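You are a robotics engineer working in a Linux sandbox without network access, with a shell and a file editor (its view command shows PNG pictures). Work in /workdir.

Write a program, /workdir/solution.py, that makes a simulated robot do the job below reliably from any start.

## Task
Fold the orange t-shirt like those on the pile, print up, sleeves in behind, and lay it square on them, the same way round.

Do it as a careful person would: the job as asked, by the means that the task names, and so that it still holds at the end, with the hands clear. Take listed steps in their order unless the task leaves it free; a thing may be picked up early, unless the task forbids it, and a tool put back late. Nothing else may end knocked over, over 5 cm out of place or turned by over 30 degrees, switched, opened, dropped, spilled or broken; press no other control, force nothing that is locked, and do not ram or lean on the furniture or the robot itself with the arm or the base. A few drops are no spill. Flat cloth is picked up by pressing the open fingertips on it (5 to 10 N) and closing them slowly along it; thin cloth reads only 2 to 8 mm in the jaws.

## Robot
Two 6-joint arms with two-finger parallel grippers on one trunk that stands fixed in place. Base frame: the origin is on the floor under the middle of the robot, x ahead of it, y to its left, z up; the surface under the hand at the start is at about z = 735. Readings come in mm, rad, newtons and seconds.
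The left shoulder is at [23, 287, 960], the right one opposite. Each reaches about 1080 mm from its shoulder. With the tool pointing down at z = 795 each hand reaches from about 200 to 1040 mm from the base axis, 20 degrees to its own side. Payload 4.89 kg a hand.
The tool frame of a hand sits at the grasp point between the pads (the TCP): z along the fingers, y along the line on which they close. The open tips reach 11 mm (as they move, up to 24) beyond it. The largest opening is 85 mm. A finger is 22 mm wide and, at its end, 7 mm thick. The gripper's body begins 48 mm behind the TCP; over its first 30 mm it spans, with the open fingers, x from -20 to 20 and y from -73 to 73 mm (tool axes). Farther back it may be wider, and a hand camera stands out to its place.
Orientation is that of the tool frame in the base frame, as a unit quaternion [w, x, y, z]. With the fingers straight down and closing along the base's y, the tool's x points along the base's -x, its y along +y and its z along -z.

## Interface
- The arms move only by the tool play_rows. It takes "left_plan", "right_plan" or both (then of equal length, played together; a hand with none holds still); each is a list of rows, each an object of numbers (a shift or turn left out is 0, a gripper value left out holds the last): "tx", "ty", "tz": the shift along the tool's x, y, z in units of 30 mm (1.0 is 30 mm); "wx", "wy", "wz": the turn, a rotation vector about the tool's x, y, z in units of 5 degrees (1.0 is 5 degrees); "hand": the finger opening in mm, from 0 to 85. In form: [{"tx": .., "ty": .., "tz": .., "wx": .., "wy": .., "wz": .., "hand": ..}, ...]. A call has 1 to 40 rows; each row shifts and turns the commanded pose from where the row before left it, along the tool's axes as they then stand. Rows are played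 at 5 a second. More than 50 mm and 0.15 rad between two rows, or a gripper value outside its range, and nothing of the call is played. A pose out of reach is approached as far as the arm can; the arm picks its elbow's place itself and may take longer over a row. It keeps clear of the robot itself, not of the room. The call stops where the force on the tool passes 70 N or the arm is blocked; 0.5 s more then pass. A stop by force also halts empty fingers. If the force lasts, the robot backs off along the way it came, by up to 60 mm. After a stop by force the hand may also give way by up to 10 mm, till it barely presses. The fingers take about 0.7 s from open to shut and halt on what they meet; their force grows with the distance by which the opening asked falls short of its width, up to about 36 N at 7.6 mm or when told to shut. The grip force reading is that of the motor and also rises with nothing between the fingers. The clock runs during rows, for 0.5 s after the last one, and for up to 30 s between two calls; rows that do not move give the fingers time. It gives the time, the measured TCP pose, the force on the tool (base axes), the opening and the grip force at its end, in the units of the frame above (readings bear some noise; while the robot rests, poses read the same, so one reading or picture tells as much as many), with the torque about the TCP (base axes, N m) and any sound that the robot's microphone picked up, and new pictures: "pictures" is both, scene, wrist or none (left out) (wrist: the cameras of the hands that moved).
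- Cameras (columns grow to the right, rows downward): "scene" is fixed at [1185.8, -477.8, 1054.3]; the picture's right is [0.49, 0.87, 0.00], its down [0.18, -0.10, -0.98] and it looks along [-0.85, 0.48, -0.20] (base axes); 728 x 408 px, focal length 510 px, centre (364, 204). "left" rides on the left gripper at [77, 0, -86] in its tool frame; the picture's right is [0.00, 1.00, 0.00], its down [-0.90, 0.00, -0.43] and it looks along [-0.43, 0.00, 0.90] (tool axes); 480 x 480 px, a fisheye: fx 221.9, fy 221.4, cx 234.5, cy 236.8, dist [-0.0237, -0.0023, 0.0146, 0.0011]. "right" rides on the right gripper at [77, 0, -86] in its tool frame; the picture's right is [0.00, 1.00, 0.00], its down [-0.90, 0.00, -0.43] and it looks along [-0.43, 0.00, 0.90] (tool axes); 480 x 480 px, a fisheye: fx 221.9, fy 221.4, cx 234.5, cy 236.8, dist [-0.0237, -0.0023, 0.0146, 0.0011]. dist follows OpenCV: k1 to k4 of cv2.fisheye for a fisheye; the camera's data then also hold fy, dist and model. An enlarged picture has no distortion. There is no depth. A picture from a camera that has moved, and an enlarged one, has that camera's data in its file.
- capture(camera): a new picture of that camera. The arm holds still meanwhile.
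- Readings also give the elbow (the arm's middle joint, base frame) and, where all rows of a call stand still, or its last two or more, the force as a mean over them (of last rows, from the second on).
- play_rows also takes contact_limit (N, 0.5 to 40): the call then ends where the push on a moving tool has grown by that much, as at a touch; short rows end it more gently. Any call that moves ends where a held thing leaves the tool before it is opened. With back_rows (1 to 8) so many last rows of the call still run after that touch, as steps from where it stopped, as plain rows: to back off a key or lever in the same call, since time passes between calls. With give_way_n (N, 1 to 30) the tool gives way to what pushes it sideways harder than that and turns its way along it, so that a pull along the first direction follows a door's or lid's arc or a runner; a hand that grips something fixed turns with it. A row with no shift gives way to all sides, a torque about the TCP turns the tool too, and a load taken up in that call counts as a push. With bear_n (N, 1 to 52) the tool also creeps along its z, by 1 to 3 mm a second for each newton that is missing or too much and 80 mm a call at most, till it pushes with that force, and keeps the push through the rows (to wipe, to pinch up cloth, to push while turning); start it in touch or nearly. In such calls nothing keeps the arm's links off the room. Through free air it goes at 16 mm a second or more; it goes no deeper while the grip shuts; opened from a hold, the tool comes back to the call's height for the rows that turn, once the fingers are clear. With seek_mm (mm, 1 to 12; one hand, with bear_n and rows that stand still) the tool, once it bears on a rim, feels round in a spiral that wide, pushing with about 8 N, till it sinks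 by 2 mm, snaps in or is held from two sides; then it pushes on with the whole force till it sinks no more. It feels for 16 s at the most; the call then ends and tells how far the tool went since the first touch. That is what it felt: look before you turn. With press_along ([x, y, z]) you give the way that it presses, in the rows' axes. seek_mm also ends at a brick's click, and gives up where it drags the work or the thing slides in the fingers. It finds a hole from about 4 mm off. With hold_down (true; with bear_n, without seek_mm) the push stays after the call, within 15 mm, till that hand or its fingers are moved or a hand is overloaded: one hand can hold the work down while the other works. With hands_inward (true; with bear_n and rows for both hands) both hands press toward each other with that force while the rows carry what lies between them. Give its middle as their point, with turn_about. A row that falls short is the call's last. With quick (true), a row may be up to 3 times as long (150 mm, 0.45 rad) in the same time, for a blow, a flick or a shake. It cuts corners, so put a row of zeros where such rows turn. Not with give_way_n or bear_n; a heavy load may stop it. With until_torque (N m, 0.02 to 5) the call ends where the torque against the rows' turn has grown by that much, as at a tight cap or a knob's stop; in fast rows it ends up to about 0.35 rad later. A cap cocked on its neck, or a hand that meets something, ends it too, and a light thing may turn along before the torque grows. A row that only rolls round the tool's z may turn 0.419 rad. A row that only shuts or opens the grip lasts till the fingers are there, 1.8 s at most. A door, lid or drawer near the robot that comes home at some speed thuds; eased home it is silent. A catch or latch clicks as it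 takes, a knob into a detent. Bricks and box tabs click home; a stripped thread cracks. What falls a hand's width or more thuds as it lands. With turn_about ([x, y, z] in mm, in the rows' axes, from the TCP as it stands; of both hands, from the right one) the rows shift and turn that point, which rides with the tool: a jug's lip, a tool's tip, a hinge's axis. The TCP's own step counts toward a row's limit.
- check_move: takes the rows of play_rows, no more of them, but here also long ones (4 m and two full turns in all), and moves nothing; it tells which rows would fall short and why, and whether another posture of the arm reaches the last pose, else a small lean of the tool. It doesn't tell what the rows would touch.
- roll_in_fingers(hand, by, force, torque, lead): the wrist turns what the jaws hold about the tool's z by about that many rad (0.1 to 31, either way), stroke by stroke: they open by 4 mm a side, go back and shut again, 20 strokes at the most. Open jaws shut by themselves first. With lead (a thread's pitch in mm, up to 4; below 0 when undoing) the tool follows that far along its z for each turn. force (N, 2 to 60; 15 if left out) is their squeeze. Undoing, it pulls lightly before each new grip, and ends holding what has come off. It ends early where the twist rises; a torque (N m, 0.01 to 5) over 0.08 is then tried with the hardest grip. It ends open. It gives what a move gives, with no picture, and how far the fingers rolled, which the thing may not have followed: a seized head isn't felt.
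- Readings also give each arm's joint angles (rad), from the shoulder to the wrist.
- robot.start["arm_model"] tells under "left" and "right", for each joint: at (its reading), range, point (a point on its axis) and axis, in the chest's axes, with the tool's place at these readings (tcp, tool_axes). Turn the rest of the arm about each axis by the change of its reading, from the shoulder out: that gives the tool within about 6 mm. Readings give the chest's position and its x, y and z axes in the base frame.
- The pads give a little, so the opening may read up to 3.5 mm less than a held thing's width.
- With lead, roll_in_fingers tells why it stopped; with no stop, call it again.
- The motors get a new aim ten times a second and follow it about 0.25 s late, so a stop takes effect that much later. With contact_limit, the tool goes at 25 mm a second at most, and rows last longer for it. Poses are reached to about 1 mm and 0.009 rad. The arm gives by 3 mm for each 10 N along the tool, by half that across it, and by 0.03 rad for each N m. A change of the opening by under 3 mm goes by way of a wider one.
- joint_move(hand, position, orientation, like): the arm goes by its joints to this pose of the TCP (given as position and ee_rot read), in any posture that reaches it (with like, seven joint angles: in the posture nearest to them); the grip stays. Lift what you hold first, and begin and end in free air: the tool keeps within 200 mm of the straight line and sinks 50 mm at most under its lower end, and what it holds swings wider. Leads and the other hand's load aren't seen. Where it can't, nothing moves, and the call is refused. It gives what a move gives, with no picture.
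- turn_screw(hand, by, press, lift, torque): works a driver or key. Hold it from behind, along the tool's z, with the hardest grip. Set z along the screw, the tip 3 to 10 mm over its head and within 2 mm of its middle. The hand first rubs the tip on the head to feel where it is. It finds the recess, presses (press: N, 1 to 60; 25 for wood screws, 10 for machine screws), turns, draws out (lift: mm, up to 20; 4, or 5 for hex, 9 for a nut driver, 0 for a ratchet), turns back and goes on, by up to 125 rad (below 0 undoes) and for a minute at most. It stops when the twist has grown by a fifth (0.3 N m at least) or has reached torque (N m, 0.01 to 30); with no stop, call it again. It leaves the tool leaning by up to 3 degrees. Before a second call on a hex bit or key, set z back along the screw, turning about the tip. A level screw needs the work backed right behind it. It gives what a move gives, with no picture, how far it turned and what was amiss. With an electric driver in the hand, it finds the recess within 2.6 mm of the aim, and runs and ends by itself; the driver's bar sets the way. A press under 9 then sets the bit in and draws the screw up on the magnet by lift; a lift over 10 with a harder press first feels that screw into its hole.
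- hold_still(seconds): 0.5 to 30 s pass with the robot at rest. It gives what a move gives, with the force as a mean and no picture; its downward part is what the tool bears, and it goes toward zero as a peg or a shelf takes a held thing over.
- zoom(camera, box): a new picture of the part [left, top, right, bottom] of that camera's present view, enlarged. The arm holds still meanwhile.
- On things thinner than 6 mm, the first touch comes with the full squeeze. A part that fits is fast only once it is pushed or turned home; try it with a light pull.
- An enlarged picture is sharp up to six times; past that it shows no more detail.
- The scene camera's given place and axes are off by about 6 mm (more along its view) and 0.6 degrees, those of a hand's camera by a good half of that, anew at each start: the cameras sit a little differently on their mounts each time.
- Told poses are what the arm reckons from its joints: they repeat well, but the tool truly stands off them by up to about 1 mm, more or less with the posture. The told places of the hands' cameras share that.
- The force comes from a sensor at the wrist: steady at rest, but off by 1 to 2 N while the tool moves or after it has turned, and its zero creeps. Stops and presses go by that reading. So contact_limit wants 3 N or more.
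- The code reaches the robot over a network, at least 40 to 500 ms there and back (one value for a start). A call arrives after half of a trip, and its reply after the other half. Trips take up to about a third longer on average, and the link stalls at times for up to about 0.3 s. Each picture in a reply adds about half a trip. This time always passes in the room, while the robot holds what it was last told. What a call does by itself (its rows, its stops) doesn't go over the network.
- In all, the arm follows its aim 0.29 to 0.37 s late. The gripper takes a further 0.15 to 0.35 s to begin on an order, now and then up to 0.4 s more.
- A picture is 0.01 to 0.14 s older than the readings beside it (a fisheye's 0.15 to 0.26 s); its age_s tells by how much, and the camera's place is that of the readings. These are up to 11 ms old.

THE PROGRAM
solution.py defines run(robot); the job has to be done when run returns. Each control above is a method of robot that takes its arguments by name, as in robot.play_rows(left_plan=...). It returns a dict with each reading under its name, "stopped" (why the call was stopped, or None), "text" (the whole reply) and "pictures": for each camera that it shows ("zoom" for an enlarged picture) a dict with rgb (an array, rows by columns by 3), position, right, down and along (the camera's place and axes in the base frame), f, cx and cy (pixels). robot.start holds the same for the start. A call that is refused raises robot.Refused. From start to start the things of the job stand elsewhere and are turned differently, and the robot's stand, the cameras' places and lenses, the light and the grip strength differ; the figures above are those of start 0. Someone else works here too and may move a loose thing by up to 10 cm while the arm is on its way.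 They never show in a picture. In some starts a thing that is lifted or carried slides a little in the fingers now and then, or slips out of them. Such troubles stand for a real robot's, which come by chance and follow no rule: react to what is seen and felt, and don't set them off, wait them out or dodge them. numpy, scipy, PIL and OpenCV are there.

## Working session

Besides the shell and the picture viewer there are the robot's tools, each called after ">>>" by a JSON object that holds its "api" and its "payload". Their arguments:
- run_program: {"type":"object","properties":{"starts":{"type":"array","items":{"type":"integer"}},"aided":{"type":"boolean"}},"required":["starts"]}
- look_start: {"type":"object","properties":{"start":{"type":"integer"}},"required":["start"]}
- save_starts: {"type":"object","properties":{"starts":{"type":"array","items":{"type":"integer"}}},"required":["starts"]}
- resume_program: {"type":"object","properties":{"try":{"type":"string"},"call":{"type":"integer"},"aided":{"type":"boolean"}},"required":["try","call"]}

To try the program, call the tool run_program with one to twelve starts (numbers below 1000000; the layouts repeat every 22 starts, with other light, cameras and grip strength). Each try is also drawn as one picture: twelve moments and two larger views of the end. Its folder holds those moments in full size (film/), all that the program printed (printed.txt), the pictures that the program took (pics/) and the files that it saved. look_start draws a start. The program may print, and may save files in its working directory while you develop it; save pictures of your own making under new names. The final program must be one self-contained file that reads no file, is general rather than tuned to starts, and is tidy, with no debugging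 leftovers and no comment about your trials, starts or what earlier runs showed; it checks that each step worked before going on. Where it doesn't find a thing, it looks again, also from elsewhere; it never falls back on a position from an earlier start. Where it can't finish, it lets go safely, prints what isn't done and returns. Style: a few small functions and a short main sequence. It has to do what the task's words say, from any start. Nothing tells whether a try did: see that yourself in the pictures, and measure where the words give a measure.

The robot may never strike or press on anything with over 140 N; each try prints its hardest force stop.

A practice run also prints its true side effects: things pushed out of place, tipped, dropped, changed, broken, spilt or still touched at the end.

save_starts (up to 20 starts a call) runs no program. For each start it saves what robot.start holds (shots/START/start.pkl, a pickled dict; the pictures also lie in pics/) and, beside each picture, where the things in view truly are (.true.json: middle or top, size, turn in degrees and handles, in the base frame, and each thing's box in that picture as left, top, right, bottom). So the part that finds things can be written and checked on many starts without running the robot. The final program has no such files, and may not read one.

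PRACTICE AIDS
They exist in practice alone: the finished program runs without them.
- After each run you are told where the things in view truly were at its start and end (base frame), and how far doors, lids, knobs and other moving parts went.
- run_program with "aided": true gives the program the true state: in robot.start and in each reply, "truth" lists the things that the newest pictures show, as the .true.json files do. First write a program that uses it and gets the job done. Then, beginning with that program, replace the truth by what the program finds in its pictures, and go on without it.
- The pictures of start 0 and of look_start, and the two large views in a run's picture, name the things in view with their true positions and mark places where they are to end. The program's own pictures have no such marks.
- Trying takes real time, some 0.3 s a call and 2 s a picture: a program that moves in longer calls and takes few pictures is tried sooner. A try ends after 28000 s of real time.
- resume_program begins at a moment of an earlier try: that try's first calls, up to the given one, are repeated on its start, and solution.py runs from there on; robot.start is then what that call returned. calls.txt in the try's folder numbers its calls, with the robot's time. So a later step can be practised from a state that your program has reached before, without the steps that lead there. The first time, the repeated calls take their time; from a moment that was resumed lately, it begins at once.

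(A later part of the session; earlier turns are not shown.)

```bash
cd /workdir && cat src/e_plan.py src/f_act.py
```

```text
# ---------------------------------------------------------------- planning how the hands go

# A way is a hand's stops, from the pinch to where it lets go.
# A stop is the place of the shut fingertips (x, y, height), the heading of the held edge's outward normal,
# the hand's lean toward that side, and the play that heading and lean are allowed.
Path = namedtuple("Path", "way cost tcps axes balls")

# One way or two that are gone together, what speaks against them, and the pose at which they leave the shirt.
Option = namedtuple("Option", "cost ways outcome")

# How far from the edge the fingers shut, how wide they open for it, and how thick the cloth lies there.
Grip = namedtuple("Grip", "bite opening thickness")
THIN, THICK = Grip(27, 36, 4), Grip(27, 44, 12)

SIDE, TILT, SLANT, SWIVEL = np.array(list(product(
    (1, -1), *(DEG * np.r_[0, steps, -np.array(steps)] for steps in
               ([15, 28, 40, 52, 68, 85], [15, 30, 50, 75], [14, 30, 60]))))).T
TILTED = turn(-(SIDE * TILT)[:, None] * [1, 0, 0]) @ turn(SIDE[:, None] * np.pi / 2 * UP) @ np.diag([1, -1, -1])
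SLANTED = turn(SLANT[:, None] * [0, 1, 0]) @ TILTED
SWIVELLED = turn(SWIVEL[:, None] * UP)


def crowding(gap, least, ample):
    return np.where(gap < least, np.inf, np.clip((ample - gap) / (ample - least), 0, 1)**2)


def postures(room, hand, stop, pinching, other_arm=None):
    """The ways to hold a hand at a stop: their numbers, costs, joint angles, TCPs, axes and balls."""
    yaw, lean, play = stop[3:]
    cost = 0.6 * (SLANT**2 + SWIVEL**2) / play**2 + (1.5 if pinching else 0.02) * TILT**2
    fine = np.hypot(SLANT, SWIVEL) <= play
    picks = np.flatnonzero(fine & (SLANT == 0) & (abs(TILT) < 1) if pinching else fine)
    axes = turn(yaw * UP) @ SWIVELLED[picks] @ turn([0, lean, 0]) @ SLANTED[picks]
    tcps = stop[:3] + TABLE * UP - FINGERTIP * axes[..., 2]
    q = joints_for(hand, tcps, axes)
    fine = in_range(q) & (not pinching or in_range(joints_for(hand, tcps + at(14 * toward(yaw), 10), axes)))
    picks, q = picks[fine], q[fine]
    tcps, axes, balls = arm_at(hand, q)
    cost = cost[picks] + crowding(room.clearance(balls), 6, 30) + 0.4 * crowding(q[:, 2], 0.2, 0.7)
    if pinching:
        cost += 3 * crowding(value_at(room.open, stop[:2] + np.outer([-5, 40], toward(yaw))).min(), -6, 30)
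    if other_arm is None:
        other_arm = arm_at(HANDS[hand == "left"], PARKED)[2]
    best = cost.argsort()[:240]
    cost = cost[best] + crowding(gap_between(balls[best], other_arm), 18, 70)
    return picks[best], cost, q[best], tcps[best], axes[best], balls[best]


def path_for(room, hand, way, beside=None):
    """The easiest chain of postures for one hand along a way, beside the other hand's path; None if there is none."""
    layers, links = [], []
    for i, stop in enumerate(way):
        picks, cost, q, *poses = postures(room, hand, stop, i == 0, beside.balls[i] if beside else None)
        if layers:
            last_picks, last_cost, last_q = layers[-1][:3]
            jumps = abs(q[:, None] - last_q)
            tilts = (TILT[picks, None] - TILT[last_picks]) / stop[5]
            steps = np.where((SIDE[picks, None] == SIDE[last_picks]) & (jumps.max(-1) < 1.2),
                             last_cost + 0.1 * (jumps**2).sum(-1) + 0.6 * tilts**2, np.inf)
            links.append(steps.argmin(1))
            cost = cost + steps.min(1)
        if not np.isfinite(cost).any():
            return None
        layers.append((picks, cost, q, *poses))
    chain = [cost.argmin()]
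    for link in links[::-1]:
        chain.insert(0, link[chain[0]])
    return Path(way, cost.min(), *(np.array([layer[k][i] for layer, i in zip(layers, chain)]) for k in (3, 4, 5)))


def all_clear(room, paths):
    """Whether the arms keep off each other and the room between the stops, too."""
    arms = []
    for hand, path in paths.items():
        stops = np.arange(len(path.way))
        marks = np.linspace(0, stops[-1], 5 * len(stops))
        axes = Slerp(stops, Rotation.from_matrix(path.axes))(marks).as_matrix()
        q = joints_for(hand, np.column_stack([np.interp(marks, stops, column) for column in path.tcps.T]), axes)
        arms.append(arm_at(hand, q)[2])
        if not in_range(q, 0.12).all() or room.clearance(arms[-1]).min() < 0:
            return False
    return len(arms) < 2 or gap_between(*arms).min() > 14


def total(costs):
    """The sum of costs; those after an infinite one are not worked out."""
    result = 0
    for result in accumulate(costs):
        if result == np.inf:
            break
    return result


def strain(room, hands, ways, stops=(0, -1)):
    """How hard it is for the hands to get to where their ways begin and end."""
    return total(postures(room, hand, way[i], i == 0)[1].min(initial=np.inf)
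                 if norm(homeward(hand, way[:, :2])).max() < 1100 else np.inf
                 for i in stops for hand, way in zip(hands, ways))


def effort(room, options, stops=(0, -1)):
    """A quick guess at the cost of the first option that the hands can manage."""
    costs = (option.cost + min(strain(room, hands, option.ways, stops) for hands in permutations(HANDS))
             for option in options)
    return next(filter(np.isfinite, costs), np.inf)


def plans(room, options, enough=12):
    """The first few options that the hands can manage, as (cost, paths, outcome), the easiest first."""
    found = []
    for option in islice(options, 500):
        for hands in permutations(HANDS, len(option.ways)):
            if option.cost == np.inf or strain(room, hands, option.ways) == np.inf:
                continue
            for order in permutations(zip(hands, option.ways)):
                paths, path = {}, None
                for hand, way in order:
                    paths[hand] = path = path_for(room, hand, way, path) if all(paths.values()) else None
                if path and all_clear(room, paths):
                    found.append((option.cost + sum(path.cost for path in paths.values()), paths, option.outcome))
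        if len(found) >= enough:
            break
    return sorted(found, key=first)


def first(items):
    return items[0]


def sites(room, left_half, jobs, margin, spacing=40):
    """Poses at which a shape lies on open table, with their costs, the most promising first.

    Each job lists the points that one hand is going to have to reach, and those for the other hand.
    """
    footprint = np.concatenate([trace([point, point * [1, -1]], 70) for point in trace(left_half, 45)])
    spots = GROUND[::8, ::8][room.open[::8, ::8] > 0]
    poses, costs = [], []
    for angle in np.arange(0, 360, 6) * DEG:
        points = spots[:, None, None, None] + placed(jobs, np.r_[0, 0, angle])
        far = [crowding(1070 - norm(homeward(hand, points)).max(-1), 0, 300) for hand in HANDS]
        cost = (far[0] + far[1][..., ::-1]).min(-1).sum(-1)
        near = spots[cost < np.inf]
        spare = value_at(room.open, near[:, None] + placed(footprint, np.r_[0, 0, angle])).min(-1)
        costs.append(3 * crowding(spare, margin, margin + 60) + 2 * cost[cost < np.inf])
        poses.append(at(near, angle))
    poses, costs = np.concatenate(poses), np.concatenate(costs)
    while costs.min(initial=np.inf) < np.inf:
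        pose = poses[costs.argmin()]
        yield costs.min(), pose
        costs[np.maximum(norm(poses[:, :2] - pose[:2]), 200 * abs(wrap(poses[:, 2] - pose[2]))) < spacing] = np.inf


# ---------------------------------------------------------------- ways for the cloth

# A hold is where the fingertips shut on the cloth (x, y) and the heading of the outward normal of the edge there.

def within(pose, x, y=0.0, turned=0.0):
    """A pose that is given in another's frame."""
    return np.r_[placed([x, y], pose), pose[2] + turned]


def way_from(hold, stops=()):
    return np.array([[*hold[:2], 0, hold[2], 0, 0.55], *stops])


def folding(hold, crease, height, lean, play, pull=0):
    """The way that turns cloth over a crease, which heads for the hold; the shirt may first be pulled that way."""
    x, y = relative(hold[:2], crease)
    skew = wrap(hold[2] - crease[2])
    stops = [[*placed([x + share * pull, y], crease), 60, hold[2], 0, play] for share in (0.2, 1) if pull]
    for share in np.linspace(0, 1, 7)[1:]:
        cos, sin = toward(share * np.pi)
        stops.append([*placed([0.9 * pull + x * cos, y], crease), 0.8 * x * sin + height * share,
                      crease[2] + skew * cos, -lean * share, play])
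    return way_from(hold, stops)


def laying(holds, source, goal, flip, descent, widen=1.0):
    """The ways that hang the cloth from the holds and trail it down, so that the frame source comes to lie at goal.

    Both frames lie between the hands and head away from the cloth.
    descent lists how far before the goal and how high the hands go, with their lean and play.
    """
    sense = -1 if flip else 1
    top = within(goal, -descent[0][0])[:2]
    rise, play = descent[0][1], descent[0][3]
    risen = source[:2] + min(0.4, 0.4 * rise / (norm(top - source[:2]) + 1)) * (top - source[:2])
    shortest = wrap(goal[2] + np.pi * flip - source[2])
    for spin in [shortest] + [shortest - 2 * np.pi * np.sign(shortest)] * int(abs(shortest) > 2.4):
        course = [(np.r_[(source[:2] + risen) / 2, source[2]], 0.28 * rise, 0, 0.7 * play),
                  (np.r_[risen, source[2]], 0.7 * rise, 0, play)]
        for share in np.linspace(0, 1, int(max(abs(spin) / 0.6, norm(top - risen) / 220)) + 2)[1:]:
            course.append((np.r_[risen + share * (top - risen), source[2] + share * spin], rise + 35,
                           share * descent[0][2], play))
        course += [(np.r_[within(goal, -before)[:2], source[2] + spin], *rest) for before, *rest in descent]
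        yield [way_from(hold, [[*placed(relative(hold[:2], source) * widen, pose), height,
                                   hold[2] + pose[2] - source[2], sense * lean, loose]
                                  for pose, height, lean, loose in course]) for hold in holds]


def trailing(drop, play):
    """The descent that lays cloth out which hangs so far down."""
    return [(drop + 35, drop, 0, play), (drop / 2 + 15, drop / 2, 0.2, play), (22, 50, 0.4, play), (0, 15, 0.4, play)]


def span(holds):
    return norm((holds[0] - holds[1])[:2])


def between(left, right):
    """The frame midway between two holds."""
    return np.r_[(left + right)[:2] / 2, heading(left - right) - np.pi / 2]


# ---------------------------------------------------------------- looking

SURVEY = np.array([[-0.9, 0.05, 1.05, 1.1, 1.571, 0], [-0.35, 0.55, 0.6, 1.0, 1.571, 0],
                   [0.2, 0.0, 1.1, 1.1, 1.571, 0], [-0.2, -0.35, 1.4, 1.15, 1.571, 0]])


def view(arms, spot, height):
    """A picture of a spot on the table, from as nearly above it as a camera gets."""
    for back, hand in product(range(0, 900, 40), sorted(HANDS, key=lambda hand: norm(homeward(hand, spot)))):
        home = unit(homeward(hand, spot))
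        x, z = unit(at(height * home, -back)), unit(at(-back * home, -height))
        axes = np.column_stack([x, np.cross(z, x), z])
        q = joints_for(hand, at(spot + back * home, TABLE + height) - axes @ CAMERA, axes)
        if in_range(q):
            arms.travel({hand: q})
            arms.set_fingers(HANDS, 85)
            return arms.picture(hand)
    raise Setback("no camera gets there")


def survey(arms):
    """Look over the whole table and find the pile."""
    pictures = []
    for q in SURVEY:
        arms.travel(dict.fromkeys(HANDS, q))
        pictures += [arms.picture(hand) for hand in HANDS]
    room = arms.room = Room(pictures)
    if not room.cloth.any():
        raise Setback("no shirts in sight")
    middle = GROUND[room.cloth].mean(0)
    cloth, ink = cloth_in(min(pictures, key=lambda picture: norm(picture["position"][:2] - middle)), 34)
    look_at_pile(arms, find_pile(cloth & (depth_in(room.cloth) > -40), ink)[0][:2])


def look_at_pile(arms, spot):
    for height in (370, 480):
        cloth, ink = cloth_in(view(arms, spot, height), 34)
        pose, misfit = find_pile(cloth & (norm(GROUND - spot) < 300), ink)
        spot = pose[:2]
        if misfit < 6:
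            return arms.room.set_pile(pose)
    raise Setback("the pile is not to be made out")


def look_at_shirt(arms, pose, height=520, thickness=8):
    """The shirt, which is expected at about this pose."""
    room, spot = arms.room, pose[:2]
    for _ in range(3):
        picture = view(arms, spot, height)
        cloth, ink = cloth_in(picture, thickness)
        over_pile = GROUND + (picture["position"][:2] - GROUND) * PILE_HEIGHT / height
        cloth &= (np.minimum(room.off_pile, value_at(room.off_pile, over_pile)) > 3) & (room.free > -40)
        cloth = largest(ndimage.binary_opening(cloth, iterations=3))
        if cloth.sum() * CELL**2 < 9000:
            spot, height = room.pile[:2], 600
            continue
        seen = colours_at(picture, at(GROUND, TABLE + thickness)).any(0)
        if seen[ndimage.binary_dilation(cloth, iterations=2)].all():
            break
        spot, height = np.array(cv2.minEnclosingCircle(np.float32(GROUND[cloth]))[0]), height + 40
    if cloth.sum() * CELL**2 < 2000:
        raise Setback("the shirt is not in sight")
    return Shirt(pose, depth_in(cloth), (ink & cloth).sum() * CELL**2 > 400)


# ---------------------------------------------------------------- handling the cloth

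PRESS = 7.0


def drift(picture, cloth, spot, thickness):
    """How far the cloth's edge near a spot lies from where the map has it."""
    near = GROUND[norm(GROUND - spot) < 55]
    colours = colours_at(picture, at(near[None], TABLE + thickness))[:, 0]
    orange, table = is_orange(colours), is_table(colours)
    shifts = np.mgrid[-24:25:2, -24:25:2].reshape(2, -1).T
    expected = value_at(np.float32(cloth), near - shifts[:, None])
    misfit = (expected * table + (1 - expected) * orange).mean(1) + 0.002 * norm(shifts)
    if misfit.min() > 0.25:
        raise Miss("the shirt is no longer where it was")
    return shifts[misfit.argmin()]


def pinch(arms, paths, cloth, grip):
    """Press the open fingertips down astride the edge and close them; the inner one keeps its place on the cloth."""
    follow = grip.opening / 2 - 4
    arms.travel({hand: joints_for(hand, path.tcps[0] + 55 * UP, path.axes[0]) for hand, path in paths.items()})
    arms.set_fingers(paths, 85)
    landing, outward = {}, {}
    for hand, path in paths.items():
        stop, axes = path.way[0], path.axes[0]
        outward[hand] = at(unit(axes[:2, 1] * dot(axes[:2, 1], toward(stop[3]))), 0)
        off = drift(arms.picture(hand), cloth, stop[:2] + grip.bite * toward(stop[3]), grip.thickness)
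        landing[hand] = path.tcps[0] + at(off, 11 * abs(axes[2, 0])) + follow * outward[hand]
    rest = {hand: arms.push(hand) for hand in paths}
    arms.shift({hand: landing[hand] + 22 * UP - arms.pose(hand)[0] for hand in paths}, speed=60, opening=grip.opening)
    arms.shift(dict.fromkeys(paths, (0.75 * grip.thickness - 25) * UP), contact_limit=12)
    for _ in range(12):
        pushes = {hand: arms.push(hand) - rest[hand] for hand in paths}
        if all(abs(push - PRESS) < 3 for push in pushes.values()):
            break
        arms.shift({hand: 0.4 * (push - PRESS) * UP for hand, push in pushes.items()})
    rows = {}
    for hand in paths:
        here, axes = arms.pose(hand)
        shut = here - follow * outward[hand]
        rows[hand] = rows_along((here, axes), [shut, shut, shut + 10 * UP], [axes] * 3, [5, 3, 1])
        for row, width in zip(rows[hand], np.linspace(0.8 * grip.opening, 0, 5)):
            row["hand"] = float(width)
    arms.play(rows)
    if not all(map(arms.holds, paths)):
        raise Miss("the fingers caught no cloth")


def lead(arms, paths, speed):
    """Take the hands along their paths, going on from the next stop where an arm falls short; tell if they arrived."""
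    stop = 1
    for _ in range(3):
        if arms.move({hand: (path.tcps[stop:], path.axes[stop:]) for hand, path in paths.items()}, speed=speed):
            return True
        gaps = sum(norm(path.tcps[stop:] - arms.pose(hand)[0]) for hand, path in paths.items())
        if arms.state["stopped"] or gaps.argmin() == len(gaps) - 1:
            return gaps[-1] < 40
        stop += 1 + gaps.argmin()
    return False


def perform(arms, shirt, choices, grip=THIN, speed=220):
    """Pinch the shirt, lead it along the easiest of the plans and let go; tell where it should now lie."""
    if not choices:
        raise Setback("the hands can't get there")
    _, paths, outcome = choices[2 * arms.misses % len(choices)]
    try:
        pinch(arms, paths, shirt.depth > 0, grip)
        if not lead(arms, paths, speed) or not all(map(arms.holds, paths)):
            raise Setback("the shirt slipped or the hands were stopped")
    finally:
        let_go(arms, paths)
    return outcome


def let_go(arms, hands):
    """Open the fingers and draw them out of the cloth; what they still hold high up is lowered first."""
    middle = np.mean([arms.pose(hand)[0] for hand in hands], 0)
    holding = {hand: arms.pose(hand)[0] for hand in hands if arms.holds(hand) and middle[2] > TABLE + 150}
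    if holding:
        arms.shift({hand: at((middle - here)[:2] * 0.4, TABLE + 130 - here[2]) for hand, here in holding.items()})
    arms.set_fingers(hands, 38)
    arms.shift({hand: 8 * UP - 45 * arms.pose(hand)[1][:, 2] for hand in hands})
```

```bash
cd /workdir && cat src/g_shirt.py src/h_spread.py
```

```text
# ---------------------------------------------------------------- the shirt

# Left halves of outlines, from the neck round to the middle of the lower edge; x points to the collar.
FLAT = np.array([[228, 0], [230, 35], [238, 57], [230, 70], [198, 170], [130, 285], [46, 230], [70, 178],
                 [-238, 165], [-238, 0]], float)
STRIP = np.array([*FLAT[:4], [219, 102], [-238, 90], [-238, 0]])
PACK = np.array([*STRIP[:5], [0, 96], [0, 0]]) - [119, 0]
DIAGONAL = 570.0


def outline(left_half, right_half=None):
    return trace(np.concatenate([left_half, (left_half if right_half is None else right_half)[::-1] * [1, -1]]))


BODY = outline(FLAT)[abs(outline(FLAT)[:, 1]) < 176]
LOWER_HALF = BODY[BODY[:, 0] < -30]


class Shirt(namedtuple("Shirt", "pose depth printed", defaults=(None, False))):
    """The shirt's pose, a map of how deep each spot lies in it, and whether its print shows; or a pose to come."""

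    def points(self):
        return GROUND[self.depth > 0]

    def hold(self, x, y, normal, grip=THIN):
        """The hold on the edge that runs near a point of the shirt, with the outward normal in degrees."""
        spot, steps = within(self.pose, x, y, normal * DEG), np.arange(-110, 51)
        if self.depth is None:
            return within(spot, -grip.bite)
        inside = value_at(self.depth, spot[:2] + np.outer(steps, toward(spot[2]))) > 0
        if not inside.any():
            raise Setback("an edge of the shirt is missing")
        return within(spot, steps[inside].max() - grip.bite)

    def ends(self, origin):
        """Holds at the outermost points, the farthest from origin first."""
        points, holds = self.points(), []
        hull = cv2.convexHull(np.float32(points))[:, 0]
        for point in hull[np.argsort(-norm(hull - origin[:2]))]:
            hold = within(np.r_[point, heading(point - points[norm(points - point) < 60].mean(0))], -THIN.bite)
            if all(norm(hold[:2] - other[:2]) > 45 for other in holds):
                holds.append(hold)
        return holds

    def corners(self):
        return cv2.approxPolyDP(cv2.convexHull(np.float32(self.points())), 12, True)[:, 0]

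    def misfits(self, line):
        return abs(value_at(self.depth, placed(line, self.pose)))

    def misfit(self, line):
        return np.minimum(self.misfits(line), 30).mean()

    def fitted(self, line, guesses=()):
        """The shirt with the pose, near its present one or a guess, at which this line follows its edge best."""
        guesses = [self.pose, *self.pose + at(70 * toward(np.arange(6) * np.pi / 3), 0), *guesses]
        return min((self._replace(pose=refine(line, self.depth, pose)) for pose in guesses),
                   key=lambda fit: fit.misfit(line))


def find_hem(shirt):
    """The shirt with its true pose if its lower half lies flat; else None."""
    guesses = [within(between(*pair), -FLAT[-1, 0]) for pair in permutations(shirt.corners(), 2)
               if 240 < norm(pair[0] - pair[1]) < 380]
    fit = shirt.fitted(LOWER_HALF, guesses)
    return fit if fit.misfit(LOWER_HALF) < 7.3 and value_at(fit.depth, placed([-90, 0], fit.pose)) > 135 else None


def find_shoulders(shirt):
    """The shirt with its true pose if its shoulders and one sleeve lie flat; else None."""
    fits = []
    for side in (1, -1):
        line = trace(np.concatenate([FLAT[7::-1], FLAT[:5] * [1, -1]]) * [1, side])
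        guesses = [within(np.r_[tip, between(*[tip, other][::side])[2]], *FLAT[5] * [-1, -side])
                   for tip, other in permutations(shirt.corners(), 2) if norm(tip - other) > 420]
        fit = shirt.fitted(line, guesses)
        fits.append((fit.misfit(line), fit))
    misfit, fit = min(fits, key=first)
    return fit if misfit < 7.5 and value_at(fit.depth, placed([120, 0], fit.pose)) > 85 else None


# ---------------------------------------------------------------- ways to spread the shirt out

# Where one of the two hands takes the shirt to spread it (x, y, normal), and how far it then hangs down.
Edge = namedtuple("Edge", "x y normal drop")
SHOULDERS, HEM = Edge(201, 158, 25, 430), Edge(-238, -146, 180, 465)


def trails(room, ends, middle):
    """Hang the shirt from an end and trail it out the other way round, where the hands can get at both its tips."""
    tips = np.array([[0, 0, 0], [2 * THIN.bite - DIAGONAL, 0, np.pi]])
    cone = [[50, 20], [-225, 95], [-455, 130], [-535, 80]]
    places = ((effort(room, [Option(cost, [way_from(within(site, *tip)) for tip in tips], site)], [0]), site)
              for cost, site in sites(room, cone, [tips[:, None, :2]], 0))
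    places = list(islice((place for place in places if place[0] < np.inf), 30))
    pairs = [(cost + 2 * rank + 7 * ((end[1] - middle[1]) * np.sin(site[2]) > 0), end, site)
             for (rank, end), (cost, site) in product(enumerate(ends), places)]
    for cost, end, site in sorted(pairs, key=first):
        ways = next(laying([end], end, site, np.cos(site[2] - end[2]) < 0, trailing(DIAGONAL - 25, 1.6)))
        yield Option(cost, ways, within(site, -240))


def stretches(room, ends):
    """Hang the shirt between two ends and lay it out."""
    widen = np.clip(510 / span(ends), 1, 1.04)
    shape = [[15, widen * span(ends) / 2 + 40], [-100, 250], [-235, 190], [-375, 150]]
    for cost, site in sites(room, shape, [[[[-60, 240]], [[-350, -80]]], [[[-60, -240]], [[-350, 80]]]], -10):
        for holds in (ends, ends[::-1]):
            ways = next(laying(holds, between(*holds), site, False, trailing(360, 1.3), widen))
            yield Option(cost, ways, within(site, -150))


def spreads(shirt, edges, places, flip):
    """Hang the shirt from one of these edges and lay it flat at one of these places."""
    for (cost, site), (x, y, normal, drop) in product(places, edges):
        holds, flat = ([s.hold(x, side * y, side * normal) for side in (1, -1)] for s in (shirt, Shirt(site)))
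        widen = np.clip((span(flat) + 8) / span(holds), 1, 1.09)
        for ways in laying(holds, between(*holds), between(*flat), flip, trailing(drop, 1.3), widen):
            yield Option(cost, ways, site)


def folding_places(room):
    """Poses of the flat shirt at which the hands can make all its folds, with their costs."""
    def costs(shirt):
        yield effort(room, side_folds(shirt, -1))
        yield effort(room, side_folds(shirt, 1))
        yield effort(room, half_folds(room, shirt))
        yield effort(room, spreads(shirt, [SHOULDERS], [(0, shirt.pose)], False), [-1, -4])
        yield min(effort(room, spreads(shirt, [SHOULDERS], [(0, shirt.pose)], False), [0]), 3)

    side = np.array([[[90, 228], [90, -8]], [[-155, 141], [-155, 40]]])
    hem = np.array([[-211, 66], [-20, 66]])
    jobs = [side, side * [1, -1], [[[180, 150]] * 2, [[180, -150]] * 2], [hem, hem * [1, -1]]]
    places = []
    for cost, site in islice(sites(room, [*FLAT[:6], [15, 245], *FLAT[7:]], jobs, -25, 20), 300):
        places.append((cost + total(costs(Shirt(site))), site))
    return sorted((place for place in places if place[0] < np.inf), key=first)[:60]
```

```bash
cd /workdir && cat src/i_fold.py src/j_steps.py; cat dev/e.py dev/x.py dev/debug.py dev/mk.sh
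```

```text
# ---------------------------------------------------------------- ways to fold the shirt

CREASE = np.array([[219.0, 112.0], [-238.0, 85.0]])


def side_folds(shirt, side):
    """Turn one side of the shirt, with its sleeve, over onto its back."""
    crease = between(*placed(CREASE * [1, side], shirt.pose)[::-side])
    for (x, y), low in product(((108, 266), (85, 252)), (-216, -185, -155, -125)):
        ways = [folding(shirt.hold(x, y * side, 105 * side), crease, 26, 0.85, 1.4),
                folding(shirt.hold(low, 168 * side, 90 * side), crease, 18, 0.65, 0.9)]
        yield Option((108 - x) / 10 + (low + 216) / 20, ways, shirt.pose)


def half_folds(room, shirt):
    """Turn the hem up behind the collar."""
    holds = [shirt.hold(-238, y, 180, THICK) for y in (66, -66)]
    hem = relative(between(*holds)[:2], shirt.pose)[0] - THICK.bite
    crease = within(shirt.pose, (hem + 218) / 2, 0, np.pi)
    for pull in (0, 70, 110, 150, 195, 245):
        pack = within(shirt.pose, 112 - pull)
        cost = pull / 100 + 5 * crowding(value_at(room.open, placed(outline(PACK), pack)).min(), -40, 50)
        yield Option(cost, [folding(hold, crease, 34, 0.6, 1.3, pull) for hold in holds], pack)


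def fold_edge(pack):
    return [pack.hold(PACK[-1, 0], y, 180, THICK) for y in (68, -68)]


def carries(room, pack):
    """Hang the pack from its fold and lay it on the pile the other side up."""
    holds = fold_edge(pack)
    drop, level = PACK[2, 0] - PACK[-1, 0] - THICK.bite, PILE_HEIGHT
    source = np.r_[between(*holds)[:2], pack.pose[2] + np.pi]
    goal = within(room.pile, PACK[-1, 0] + THICK.bite, 0, np.pi)
    for short in (12, 24, 36, 48):
        descent = [(drop - 15 - short, level + drop + 12, 0.35, 1), (drop - 35 - short, level + drop - 20, 0.45, 1),
                   (0.4 * drop, level + 0.58 * drop, 0.6, 0.8), (0, level + 22, 0.7, 0.8)]
        for ways in laying(holds, source, goal, True, descent):
            yield Option(short / 4, ways, room.pile)


def turns(room, pack):
    """Drag the pack round to where it can be taken up for the pile."""
    holds = fold_edge(pack)
    for cost, site in sites(room, PACK, [[[[-92, 68]], [[-92, -68]]]], 10):
        spin = wrap(site[2] - pack.pose[2])
        if abs(spin) > 2.2 or abs(wrap(site[2] - room.pile[2])) < 0.7:
            continue
        site = np.r_[site[:2], pack.pose[2] + spin]
        poses = [*np.linspace(pack.pose, within(site, 50), 6), site]
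        if min(value_at(room.open, placed(outline(PACK), pose)).min() for pose in poses[2:]) > 0:
            ways = [way_from(hold, [[*placed(relative(hold[:2], pack.pose), pose), 24, pose[2] + np.pi, 0.5, 1]
                                       for pose in poses]) for hold in holds]
            if effort(room, [Option(0, ways, site)]) < np.inf:
                for then in plans(room, carries(room, Shirt(site)), 1)[:1]:
                    yield Option(cost + abs(spin) + then[0], ways, site)


# ---------------------------------------------------------------- the steps of the job

def persist(step, arms, *arguments):
    """Carry out a step; where the hands miss the shirt, look again and have another go."""
    for arms.misses in range(4):
        try:
            return step(arms, *arguments)
        except Miss as miss:
            print("Looking again:", miss)
    raise Setback("the hands keep missing the shirt")


def recognise(arms, pose, line, thickness, tolerance):
    """The shirt, which the step before should have left with this outline."""
    shirt = look_at_shirt(arms, pose, 460, thickness).fitted(line)
    if np.percentile(shirt.misfits(line), 90) > tolerance:
        raise Setback("the shirt doesn't lie as it should")
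    return shirt


def ready_to_fold(room, shirt):
    sleeves = value_at(shirt.depth, placed([[110, 185], [110, -185]], shirt.pose))
    if shirt.printed or np.percentile(shirt.misfits(BODY), 95) > 16.5 or sleeves.min() < 0:
        return False
    folds = side_folds(shirt, 1), side_folds(shirt, -1), half_folds(room, shirt)
    return all(plans(room, options, 1) for options in folds)


def make_out(shirt):
    """The shirt with its true pose, if that can be told, and the edges by which it can then be spread."""
    hem = find_hem(shirt)
    if hem:
        body = hem.fitted(BODY)
        return (body, [HEM, SHOULDERS]) if np.percentile(body.misfits(BODY), 95) < 30 else (hem, [HEM])
    shoulders = find_shoulders(shirt)
    return (shoulders, [SHOULDERS]) if shoulders else (shirt, [])


def unfold(arms, pose, done):
    """Do what brings the shirt nearer to lying flat, given what has been done; tell its pose and what that was."""
    room, shirt, edges = arms.room, look_at_shirt(arms, pose, 500, 5), []
    trailed = done[-1:] == ["trail"]
    if not trailed:
        shirt, edges = make_out(shirt)
    if edges and ready_to_fold(room, shirt):
        return shirt.pose, None
    if edges and done[-3:] != ["spread"] * 3:
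        choices = plans(room, spreads(shirt, edges, room.places, shirt.printed))
        if choices:
            return perform(arms, shirt, choices), "spread"
    middle = shirt.points().mean(0)
    ends = shirt.ends(middle)
    if trailed:
        ends.sort(key=lambda end: -dot(end[:2], toward(pose[2])))
    if trailed or (HEM in edges and done[-2:] != ["stretch"] * 2):
        for near in ends[:1 if trailed else 6]:
            far = shirt.ends(near)[0]
            choices = plans(room, stretches(room, [near, far])) if span([near, far]) > 440 else []
            if choices:
                return perform(arms, shirt, choices), "stretch"
        ends = shirt.ends(ends[0])
    elif not edges:
        ends.insert(0, ends.pop(done.count("stretch") % min(3, len(ends))))
    return perform(arms, shirt, plans(room, trails(room, ends, middle))), "trail"


def lay_flat(arms, pose):
    """Get the shirt lying flat and print down where the hands can fold it."""
    done = []
    while len(done) < 20:
        pose, deed = persist(unfold, arms, pose, done)
        if not deed:
            return pose
        done.append(deed)
    raise Setback("the shirt won't lie flat")


def fold_side(arms, pose, line, side):
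    shirt = recognise(arms, pose, line, 6, 30)
    return perform(arms, shirt, plans(arms.room, side_folds(shirt, side)))


def fold_in_half(arms, pose):
    shirt = recognise(arms, pose, outline(STRIP), 10, 25)
    return perform(arms, shirt, plans(arms.room, half_folds(arms.room, shirt)), THICK)


def deliver(arms, pose):
    """Carry the pack to the pile, after turning it round if need be."""
    room, pack = arms.room, recognise(arms, pose, outline(PACK), 15, 25)
    choices = plans(room, carries(room, pack)) or plans(room, turns(room, pack))
    return perform(arms, pack, choices, THICK, 150)


def fold_and_stack(arms, pose):
    pose = lay_flat(arms, pose)
    pose = persist(fold_side, arms, pose, outline(FLAT), 1)
    pose = persist(fold_side, arms, pose, outline(STRIP, FLAT), -1)
    pose = persist(fold_in_half, arms, pose)
    for _ in range(3):
        look_at_pile(arms, arms.room.pile[:2])
        pose = persist(deliver, arms, pose)
        if pose is arms.room.pile:
            return


def run(robot):
    arms = Arms(robot)
    survey(arms)
    room = arms.room
    room.places = folding_places(room)
    pose = at(GROUND[room.cloth & (room.off_pile > 20)].mean(0), 0)
    for _ in range(5):
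        try:
            fold_and_stack(arms, pose)
            break
        except Setback as setback:
            print("Starting over:", setback)
            pose = room.places[0][1]
_fs=fold_and_stack
def fold_and_stack(arms,pose):
    CREASE[1,1]=(92,85,78)[int(abs(arms.room.pile[1])//7)%3];STRIP[5,1]=CREASE[1,1]-3;L('CREASE',CREASE[:,1])
    pickle.dump(dict(table=np.packbits(arms.room.table>0),free=np.packbits(arms.room.free>0),heights=arms.room.heights,pile=arms.room.pile,places=arms.room.places),open('room.pkl','wb'))
    _fs(arms,pose);pile_pic(arms)
_un=unfold
def unfold(arms,pose,done):
    r=_un(arms,pose,done);L('  =',r[1]);return r
_mo=make_out
def make_out(s):
    r=_mo(s);L('  edges',[e.normal for e in r[1]],_f3(r[0].pose),round(np.percentile(r[0].misfits(BODY),95)));return r
_lp=look_at_pile
def look_at_pile(arms,spot):
    _lp(arms,spot);_S['pilepic']=_S['pic']
_lead=lead
def lead(arms,paths,speed):
    if speed>200: return _lead(arms,paths,speed)
    n=len(next(iter(paths.values())).way)
    for a,b in ((0,n-4),(n-5,n-2),(n-3,n-1),(n-2,n)):
        ok=_lead(arms,{h:p._replace(tcps=p.tcps[a:b],axes=p.axes[a:b]) for h,p in paths.items()},speed)
        cv2.imwrite(f"carry{int(arms.state['time']):04d}.png",arms.robot.capture(camera='scene')['pictures']['scene']['rgb'][...,::-1])
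    return ok
LIMIT=2400
def pile_pic(arms):
    room=arms.room
    pic=view(arms,room.pile[:2],400);P=placed(np.moveaxis(np.mgrid[200:-200:-1,200:-200:-1],0,-1),room.pile)
    im=np.uint8(np.moveaxis(colours_at(pic,at(P,TABLE+55)),0,-1))[...,::-1].copy();cv2.rectangle(im,(93,78),(307,322),(255,255,0));cv2.imwrite('side_top.png',im);L(_S['truth'])
    pickle.dump(dict(pic=pic,before=_S['pilepic'],pile=room.pile,truth=_S['truth']),open('final.pkl','wb'))
    side_view(arms,room.pile[:2],'z')

# ---- dev hooks
import sys, pickle, time, traceback
PICS=globals().get('PICS');VERBOSE=globals().get('VERBOSE');_T0=time.time();_S={'n':0,'truth':None}
def L(*a):
    with open('log.txt','a') as f: print(*a,file=f)
def _r(x): return np.round(np.asarray(x,float)).astype(int).tolist()
def _wrapf(name,after=None,before=None):
    f=globals()[name]
    def g(*a,**k):
        if before: before(*a,**k)
        try: r=f(*a,**k)
        except Setback as e:
            if not getattr(e,'seen',0): L('  SETBACK in',name,':',e);e.seen=1
            raise
        if after: after(r,*a,**k)
        return r
    globals()[name]=g
_play=Arms.play
def _p(self,rows,**o):
    if PICS and any(self.holds(h) or 30<self.state[h+'_width']<40 and self.pose(h)[0][2]>765 for h in rows): o['pictures']=PICS
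    ok=_play(self,rows,**o);s=self.state
    if not ok and 'contact_limit' not in o: L('  ! play',s['stopped'],[l for l in s['text'].split('\n') if 'reach' in l],[(_r(s[h+'_position']),s[h+'_joint angles'],s[h+'_width']) for h in rows])
    for l in s['text'].split('\n'):
        if 'sound' in l: L('  ! ',l)
    if VERBOSE: L('     .',round(s['time'],1),len(next(iter(rows.values()))),o,[(round((self.pose(h)[0]+24*self.pose(h)[1][:,2])[2]-TABLE),_r(s[h+'_ft_force']),s[h+'_width']) for h in rows],(s['stopped'] or '')[:60])
    return ok
Arms.play=_p
_move=Arms.move
def _m(self,paths,**k):
    ok=_move(self,paths,**k)
    for h,(t,a) in paths.items():
        if ok and norm(self.pose(h)[0]-t[-1])>7: L('   off',h,self.state['time'],_r(self.pose(h)[0]-t[-1]))
    return ok
Arms.move=_m
def _pic(self,hand):
    r=self.robot.capture(camera=hand);_S['pic']=r['pictures'][hand]
    _S['truth']=next((t for t in r.get('truth') or [] if t['name']=='orange t-shirt'),None)
    return _S['pic']
Arms.picture=_pic
def _f3(s): return _r([s[0],s[1],wrap(s[2])/DEG])
def _look(r,arms,*a,**k):
    _S['n']+=1;t=_S['truth'];n=f"{int(arms.state['time']):04d}"
    ink=cloth_in(_S['pic'],8)[1]&(r.depth>0)
    _S['look']=(f'look{n}.pkl',dict(pic=_S['pic'],cloth=np.packbits(r.depth>0),ink=np.packbits(ink),truth=t,pile=arms.room.pile,pose=r.pose));_save()
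    L(f"look{n} real={time.time()-_T0:.0f} area={(r.depth>0).sum()*CELL**2/1e3:.0f} ink={ink.sum()}",t and (t['lies_open'],t['top_z']))
    if time.time()-_T0>globals().get('LIMIT',3000): raise RuntimeError('time')
def _save(**k): _S['look'][1].update(k);pickle.dump(_S['look'][1],open(_S['look'][0],'wb'))
_wrapf('look_at_shirt',_look)
_fit=Shirt.fitted
def _fitted(self,line,*g):
    r=_fit(self,line,*g);m=r.misfits(line)
    if r.misfit(line)>7.5 and sys._getframe(1).f_code.co_name!='recognise': return r
    L('   fit',_f3(r.pose),'mean/90/95/max',_r([r.misfit(line),*np.percentile(m,[90,95,100])]),_r(r.misfits(outline(FLAT)).max()) if line is BODY else '');_save(line=placed(line,r.pose));return r
Shirt.fitted=_fitted
def _perf(arms,shirt,ch,*a,**k):
    import sys
    if not ch: return
    _save(ways={h:p.way for h,p in ch[0][1].items()})
    L(f"  {sys._getframe(2).f_code.co_name} t={arms.state['time']:.0f} cpu={time.process_time():.0f} cost={ch[0][0]:.1f} to {_f3(ch[0][2])}",*[f"{h[0]}{_r(p.way[0,:2])} tilt {_r(np.arccos(-p.axes[[0,-1],2,2].clip(-1,1))/DEG)}" for h,p in ch[0][1].items()])
_wrapf('drift',lambda r,*a:norm(r)>7 and L('   drift',r))
_wrapf('pinch',lambda r,arms,paths,*a:L('   pinched',[arms.state[h+'_width'] for h in paths]))
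_wrapf('perform',None,_perf)
for _n in ('recognise','lay_flat','fold_and_stack'): _wrapf(_n)
_wrapf('look_at_pile',lambda r,arms,*a:L('pile',_f3(arms.room.pile)))
def side_view(arms,spot,name):
    hand=min(HANDS,key=lambda h:abs(norm(homeward(h,spot))-850));home=unit(homeward(hand,spot));back,height=260,200
    x,z=unit(at(height*home,-back)),unit(at(-back*home,-height));axes=np.column_stack([x,np.cross(z,x),z])@turn([0,.25,0])
    arms.travel({hand:joints_for(hand,at(spot+back*home,TABLE+height)-axes@CAMERA,axes)})
    cv2.imwrite(f'side_{name}.png',arms.robot.zoom(camera=hand,box=[115,100,355,270])['pictures']['zoom']['rgb'][...,::-1])
_run=run
def run(robot):
    try: _run(robot)
    except Exception: L(traceback.format_exc())
    L(f'end real={time.time()-_T0:.0f}')
cd /workdir; cat src/*.py dev/x.py dev/e.py dev/debug.py > solution.py; python3 -m pyflakes solution.py 2>/dev/null | grep -v redefinition | head; date
```

```bash
cd /workdir; ls; ls tries 2>/dev/null | tail -30
```

```text
dev
pics
runs
shots
solution.py
src
start0
v
```

```bash
cd /workdir && cat dev/brief.py dev/looks.py dev/replan.py dev/load.py dev/mont.py dev/sub.py
```

```text
import sys,glob,re
run=sys.argv[1]
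for D in sorted(glob.glob(f'/workdir/runs/{run}_start*'),key=lambda d:int(d.split('start')[1])):
    s=D.split('start')[1]
    if sys.argv[2:] and s not in sys.argv[2:]: continue
    o=[];c=''
    for l in open(D+'/log.txt'):
        if l.startswith('look'): t=l[4:8].lstrip('0')
        elif 'cost=' in l:
            c=re.search(r'cost=(\d+)',l)[1]+'>'+re.search(r'to \[.*?, .*?, (.*?)\]',l)[1];n=l.split()[0]
            if n!='unfold': o.append(f'{t}:{n.replace("fold_","")}({c})')
        elif l.startswith('  ='): o.append(f'{t}:{l.split()[1][:3]}'+(f'({c})' if 'spr' in l else ''))
        elif 'SETBACK' in l: o.append('!'+l.split(':')[1].strip()[:32])
        elif l.startswith('  !'): o.append('!play')
        elif 'Error' in l and not l.startswith(' '): o.append(l.strip()[:60])
        elif l.startswith(('end','CREASE','VAR')): o.append(l.strip())
    print(f'{s}(L{int(s)%22})',*o)
exec(open('/workdir/dev/load.py').read())
def rdirs(run): return sorted(glob.glob(f'/workdir/runs/{run}_start*'),key=lambda d:int(d.split('start')[1]))
def load(f):
    d=pickle.load(open(f,'rb'))
    for k in('cloth','ink'): d[k]=np.unpackbits(d[k])[:GROUND[...,0].size].reshape(GROUND.shape[:2])>0
    return d
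def tile(f,size=260,span=700,z=8,draw=None):
    d=load(f);c=np.array(cv2.minEnclosingCircle(np.float32(GROUND[d['cloth']]))[0]);k=span/size
    P=c-k*(np.moveaxis(np.mgrid[:size,:size],0,-1)-size/2)
    im=np.uint8(np.moveaxis(colours_at(d['pic'],at(P,TABLE+z)),0,-1))[...,::-1].copy()
    px=lambda p:tuple(int(v) for v in ((c-np.asarray(p)[:2])/k+size/2)[::-1])
    if d['truth']:
        for t,p in zip('hhssn',d['truth']['own_corners']+[d['truth']['neck']]): cv2.putText(im,t,tuple(np.add(px(p),[-4,4]).tolist()),0,.45,(255,255,0))
    if 'line' in d:
        for p in d['line']: cv2.circle(im,px(p),0,(255,255,255))
    for w in d.get('ways',{}).values(): cv2.line(im,px(w[0]),px(w[0,:2]+27*toward(w[0,3])),(255,0,0),2)
    if draw: draw(im,px,d)
    cv2.putText(im,f.split('start')[1].replace('/look',' ')[:-4],(2,12),0,.45,(0,255,255));return im
if __name__=='__main__':
    run,sl,cols,size=sys.argv[1:5];sl=slice(*[int(x) if x else None for x in sl.split(':')]);span=int(sys.argv[5]) if len(sys.argv)>5 else 700
    grid([tile(f,int(size),span) for D in rdirs(run) if len(sys.argv)<7 or D.split('start')[1] in sys.argv[6:] for f in sorted(glob.glob(D+'/look*.pkl'))[sl]],int(cols))
# replan.py RUNDIR LOOK DONE : what would unfold do on a saved look
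__name__='x';exec(open('/workdir/dev/looks.py').read())
def room_of(D):
    d=pickle.load(open(D+'/room.pkl','rb'));r=Room.__new__(Room)
    r.table,r.free=(depth_in(np.unpackbits(d[k])[:GROUND[...,0].size].reshape(GROUND.shape[:2])>0) for k in('table','free'))
    r.heights=d['heights'];r.set_pile(d['pile']);r.places=d['places'];return r
def shirt_of(f): d=load(f);return Shirt(d['pose'],depth_in(d['cloth']),d['ink'].sum()*CELL**2>400)
class A: misses=0
import pickle,glob,time,sys
for _f in sorted(glob.glob('/workdir/src/*.py')): exec(compile(open(_f).read(),_f,'exec'))
exec(open('/workdir/dev/truths.py').read())
def views(s): return pickle.load(open(glob.glob(f'/workdir/runs/02[12]_start{s}/views.pkl')[0],'rb'))
def true_pile(s):
    T=np.array(PILES[s%22],float);T[2]=(T[2]+90)*DEG;return T
def grid(ims,n,out='/workdir/v/a.png'):
    ims=list(ims)+[ims[0]*0]*(-len(ims)%n);cv2.imwrite(out,np.vstack([np.hstack(ims[i:i+n]) for i in range(0,len(ims),n)]))
def rooms():
    R=pickle.load(open('/workdir/dev/rooms.pkl','rb'));o={}
    for s in R: o[s]=Room.__new__(Room);o[s].__dict__=R[s]
    return o
def why(room,hand,way):
    print(hand,[int(np.isfinite(postures(room,hand,s,i==0)[1]).sum()) for i,s in enumerate(way)],path_for(room,hand,way) is not None)
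def explain(room,gen,n=1):
    for o in islice(gen,n):
        for w in o.ways:
            print('    way',w[0,:2].round(),'->',w[-2,:2].round(),'open',value_at(room.open, w[0, :2] + np.outer([-5, 40], toward(w[0, 3]))).min().round())
            for h in HANDS: print('      ',end='');why(room,h,w)
        print('   =',o.cost,[round(p[0],1) for p in plans(room,[o])])
f3=lambda s:np.r_[s[:2],wrap(s[2])/DEG].round().astype(int).tolist()
P3=lambda x,y,a:np.array([x,y,a*DEG])
import sys,cv2,numpy as np
# usage: mont.py out cols height files...
out,cols,H=sys.argv[1],int(sys.argv[2]),int(sys.argv[3]);ims=[]
for f in sys.argv[4:]:
    im=cv2.imread(f);im=cv2.resize(im,(int(im.shape[1]*H/im.shape[0]),H),interpolation=cv2.INTER_AREA if H<im.shape[0] else cv2.INTER_CUBIC)
    p=f.split('/');cv2.putText(im,(p[1][:14]+' ' if p[0]=='runs' else '')+p[-1][:-4],(4,14),0,.45,(0,255,255),1);ims.append(im)
rows=[np.hstack(ims[i:i+cols]) for i in range(0,len(ims),cols)];W=max(r.shape[1] for r in rows)
cv2.imwrite(out,np.vstack([np.pad(r,((0,0),(0,W-r.shape[1]),(0,0))) for r in rows]))
def sub(f,*prs):
    s=open('/workdir/'+f).read()
    for a,b in zip(prs[::2],prs[1::2]):
        assert a in s,(f,a)
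        s=s.replace(a,b)
    open('/workdir/'+f,'w').write(s)
def cut(f,a,b,new=''):
    f='/workdir/'+f;s=open(f).read();i=s.index(a);j=s.index(b,i) if b else len(s);open(f,'w').write(s[:i]+new+s[j:])
```

```bash
cd /workdir && python3 dev/brief.py 043; ls runs/043_start140; tail -3 runs/043_start140/log.txt; ls runs | tail -50 | tr '\n' ' '; python3 dev/mont.py v/a.png 4 300 $(ls runs/04[0-3]*/side_top.png) $(ls runs/04[0-3]*/side_z.png | head -0)
```

```text
133(L1) CREASE [112.  78.] 55:tra 87:tra 124:str 161:spr(5>12) 211:spr(6>6) 245:Non !the shirt doesn't lie as it shou CREASE [112.  78.] 254:Non !the shirt doesn't lie as it shou CREASE [112.  78.] 265:Non !the shirt doesn't lie as it shou CREASE [112.  78.] 274:Non !the shirt doesn't lie as it shou CREASE [112.  78.] 282:Non !the shirt doesn't lie as it shou end real=1518
134(L2) CREASE [112.  92.] 29:tra 64:tra 93:str 127:tra 160:str 195:tra 231:tra 267:tra 304:str 339:tra 377:str 413:tra RuntimeError: time end real=2441
136(L4) CREASE [112.  92.] 53:tra 86:tra 120:str 160:spr(1>156) 198:spr(2>-12) 260:spr(3>-12) 313:Non !the shirt doesn't lie as it shou CREASE [112.  92.] 324:Non !the shirt doesn't lie as it shou CREASE [112.  92.] 335:Non !the shirt doesn't lie as it shou CREASE [112.  92.] 346:Non !the shirt doesn't lie as it shou CREASE [112.  92.] 357:Non !the shirt doesn't lie as it shou end real=1843
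137(L5) CREASE [112.  85.] 47:tra 82:tra 110:str 142:spr(18>-36) 188:Non 192:side(3>-36) 226:side(1>-36) 255:in_half(2>-36) 297:deliver(8>-47) end real=2163
138(L6) CREASE [112.  92.] 42:tra 70:tra 96:str 130:spr(10>102) 172:spr(9>102) 212:spr(9>102) 255:str 292:spr(9>102) 332:str 370:spr(15>-12) 409:Non 413:side(4>-13) 452:side(6>-13) !the shirt is no longer where it  RuntimeError: time end real=2402
140(L8) CREASE [112.  78.] 31:tra 61:tra 90:str 132:tra 165:str 208:tra 247:str 289:str 335:spr(11>96) 380:Non 384:side(0>97) 418:side(1>98) 452:in_half(2>97) 499:deliver(4>15) end real=2596
143(L11) CREASE [112.  85.] 42:tra 69:tra 97:str 132:spr(17>-102) 170:tra 201:str 235:tra 264:str 297:spr(17>-102) 337:Non 341:side(2>-102) 372:side(4>-100) 401:in_half(5>-101) RuntimeError: time end real=2445
144(L12) CREASE [112.  85.] 43:tra 78:tra 109:str 147:spr(18>-180) 184:str 221:spr(19>-180) 260:Non !the shirt doesn't lie as it shou CREASE [112.  85.] 268:Non !the shirt doesn't lie as it shou CREASE [112.  85.] 275:Non !the shirt doesn't lie as it shou CREASE [112.  85.] 283:Non !the shirt doesn't lie as it shou CREASE [112.  85.] 291:Non !the shirt doesn't lie as it shou end real=1908
146(L14) CREASE [112.  78.] 42:tra 71:tra 101:str 135:tra 176:str 213:tra 242:str 276:tra 324:str 358:tra 391:str 426:tra RuntimeError: time end real=2494
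148(L16) CREASE [112.  92.] 41:tra 71:tra 100:str 131:str 167:tra 198:str 231:tra 262:str 296:tra 354:str 388:tra 419:str 455:tra RuntimeError: time end real=2514
152(L20) CREASE [112.  78.] 55:tra 87:tra 114:str 147:spr(1>168) 181:Non !the shirt doesn't lie as it shou CREASE [112.  78.] 187:Non !the shirt doesn't lie as it shou CREASE [112.  78.] 194:Non !the shirt doesn't lie as it shou CREASE [112.  78.] 201:Non !the shirt doesn't lie as it shou CREASE [112.  78.] 208:Non !the shirt doesn't lie as it shou end real=1227
153(L21) CREASE [112.  78.] 39:tra 69:tra 96:str 129:spr(16>-180) 175:Non 178:side(3>-180) 212:side(2>-179) 246:in_half(4>-180) !the shirt slipped or the hands w CREASE [112.  78.] 280:tra 317:tra 354:str !play 386:spr(16>12) 437:str RuntimeError: time end real=2486
calls.txt
carry0527.png
carry0529.png
carry0531.png
carry0533.png
film
film.png
final.pkl
log.txt
look0031.pkl
look0061.pkl
look0090.pkl
look0132.pkl
look0165.pkl
look0208.pkl
look0247.pkl
look0289.pkl
look0335.pkl
look0380.pkl
look0384.pkl
look0418.pkl
look0452.pkl
look0499.pkl
pics
printed.txt
room.pkl
side_top.png
side_z.png
solution.py
   pinched [5.7, 6.8]
{'name': 'orange t-shirt', 'centre': [473.0, 193.0, 792.0], 'corners': [[347.0, 248.0, 798.0], [390.0, 77.0, 799.0], [618.0, 119.0, 769.0], [558.0, 309.0, 785.0]], 'top_z': 817.0, 'own_corners': [[526.0, 255.0, 788.0], [556.0, 155.0, 779.0], [523.0, 238.0, 799.0], [494.0, 250.0, 789.0]], 'lies_open': 0.29, 'neck': [602.0, 209.0, 761.0]}
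end real=2596
027_start42 028_start42 029_start42 030_start42 031_start42 032_start42 033_start42 034_start42 035_start42 036_start42 037_start42 038_start42 039_start0 039_start1 039_start10 039_start12 039_start15 039_start18 039_start2 039_start21 039_start4 039_start6 039_start7 039_start8 040_start0 040_start1 040_start12 040_start13 040_start16 040_start20 040_start3 040_start4 040_start5 040_start7 040_start8 040_start9 041_start5 042_start0 043_start133 043_start134 043_start136 043_start137 043_start138 043_start140 043_start143 043_start144 043_start146 043_start148 043_start152 043_start153 
```

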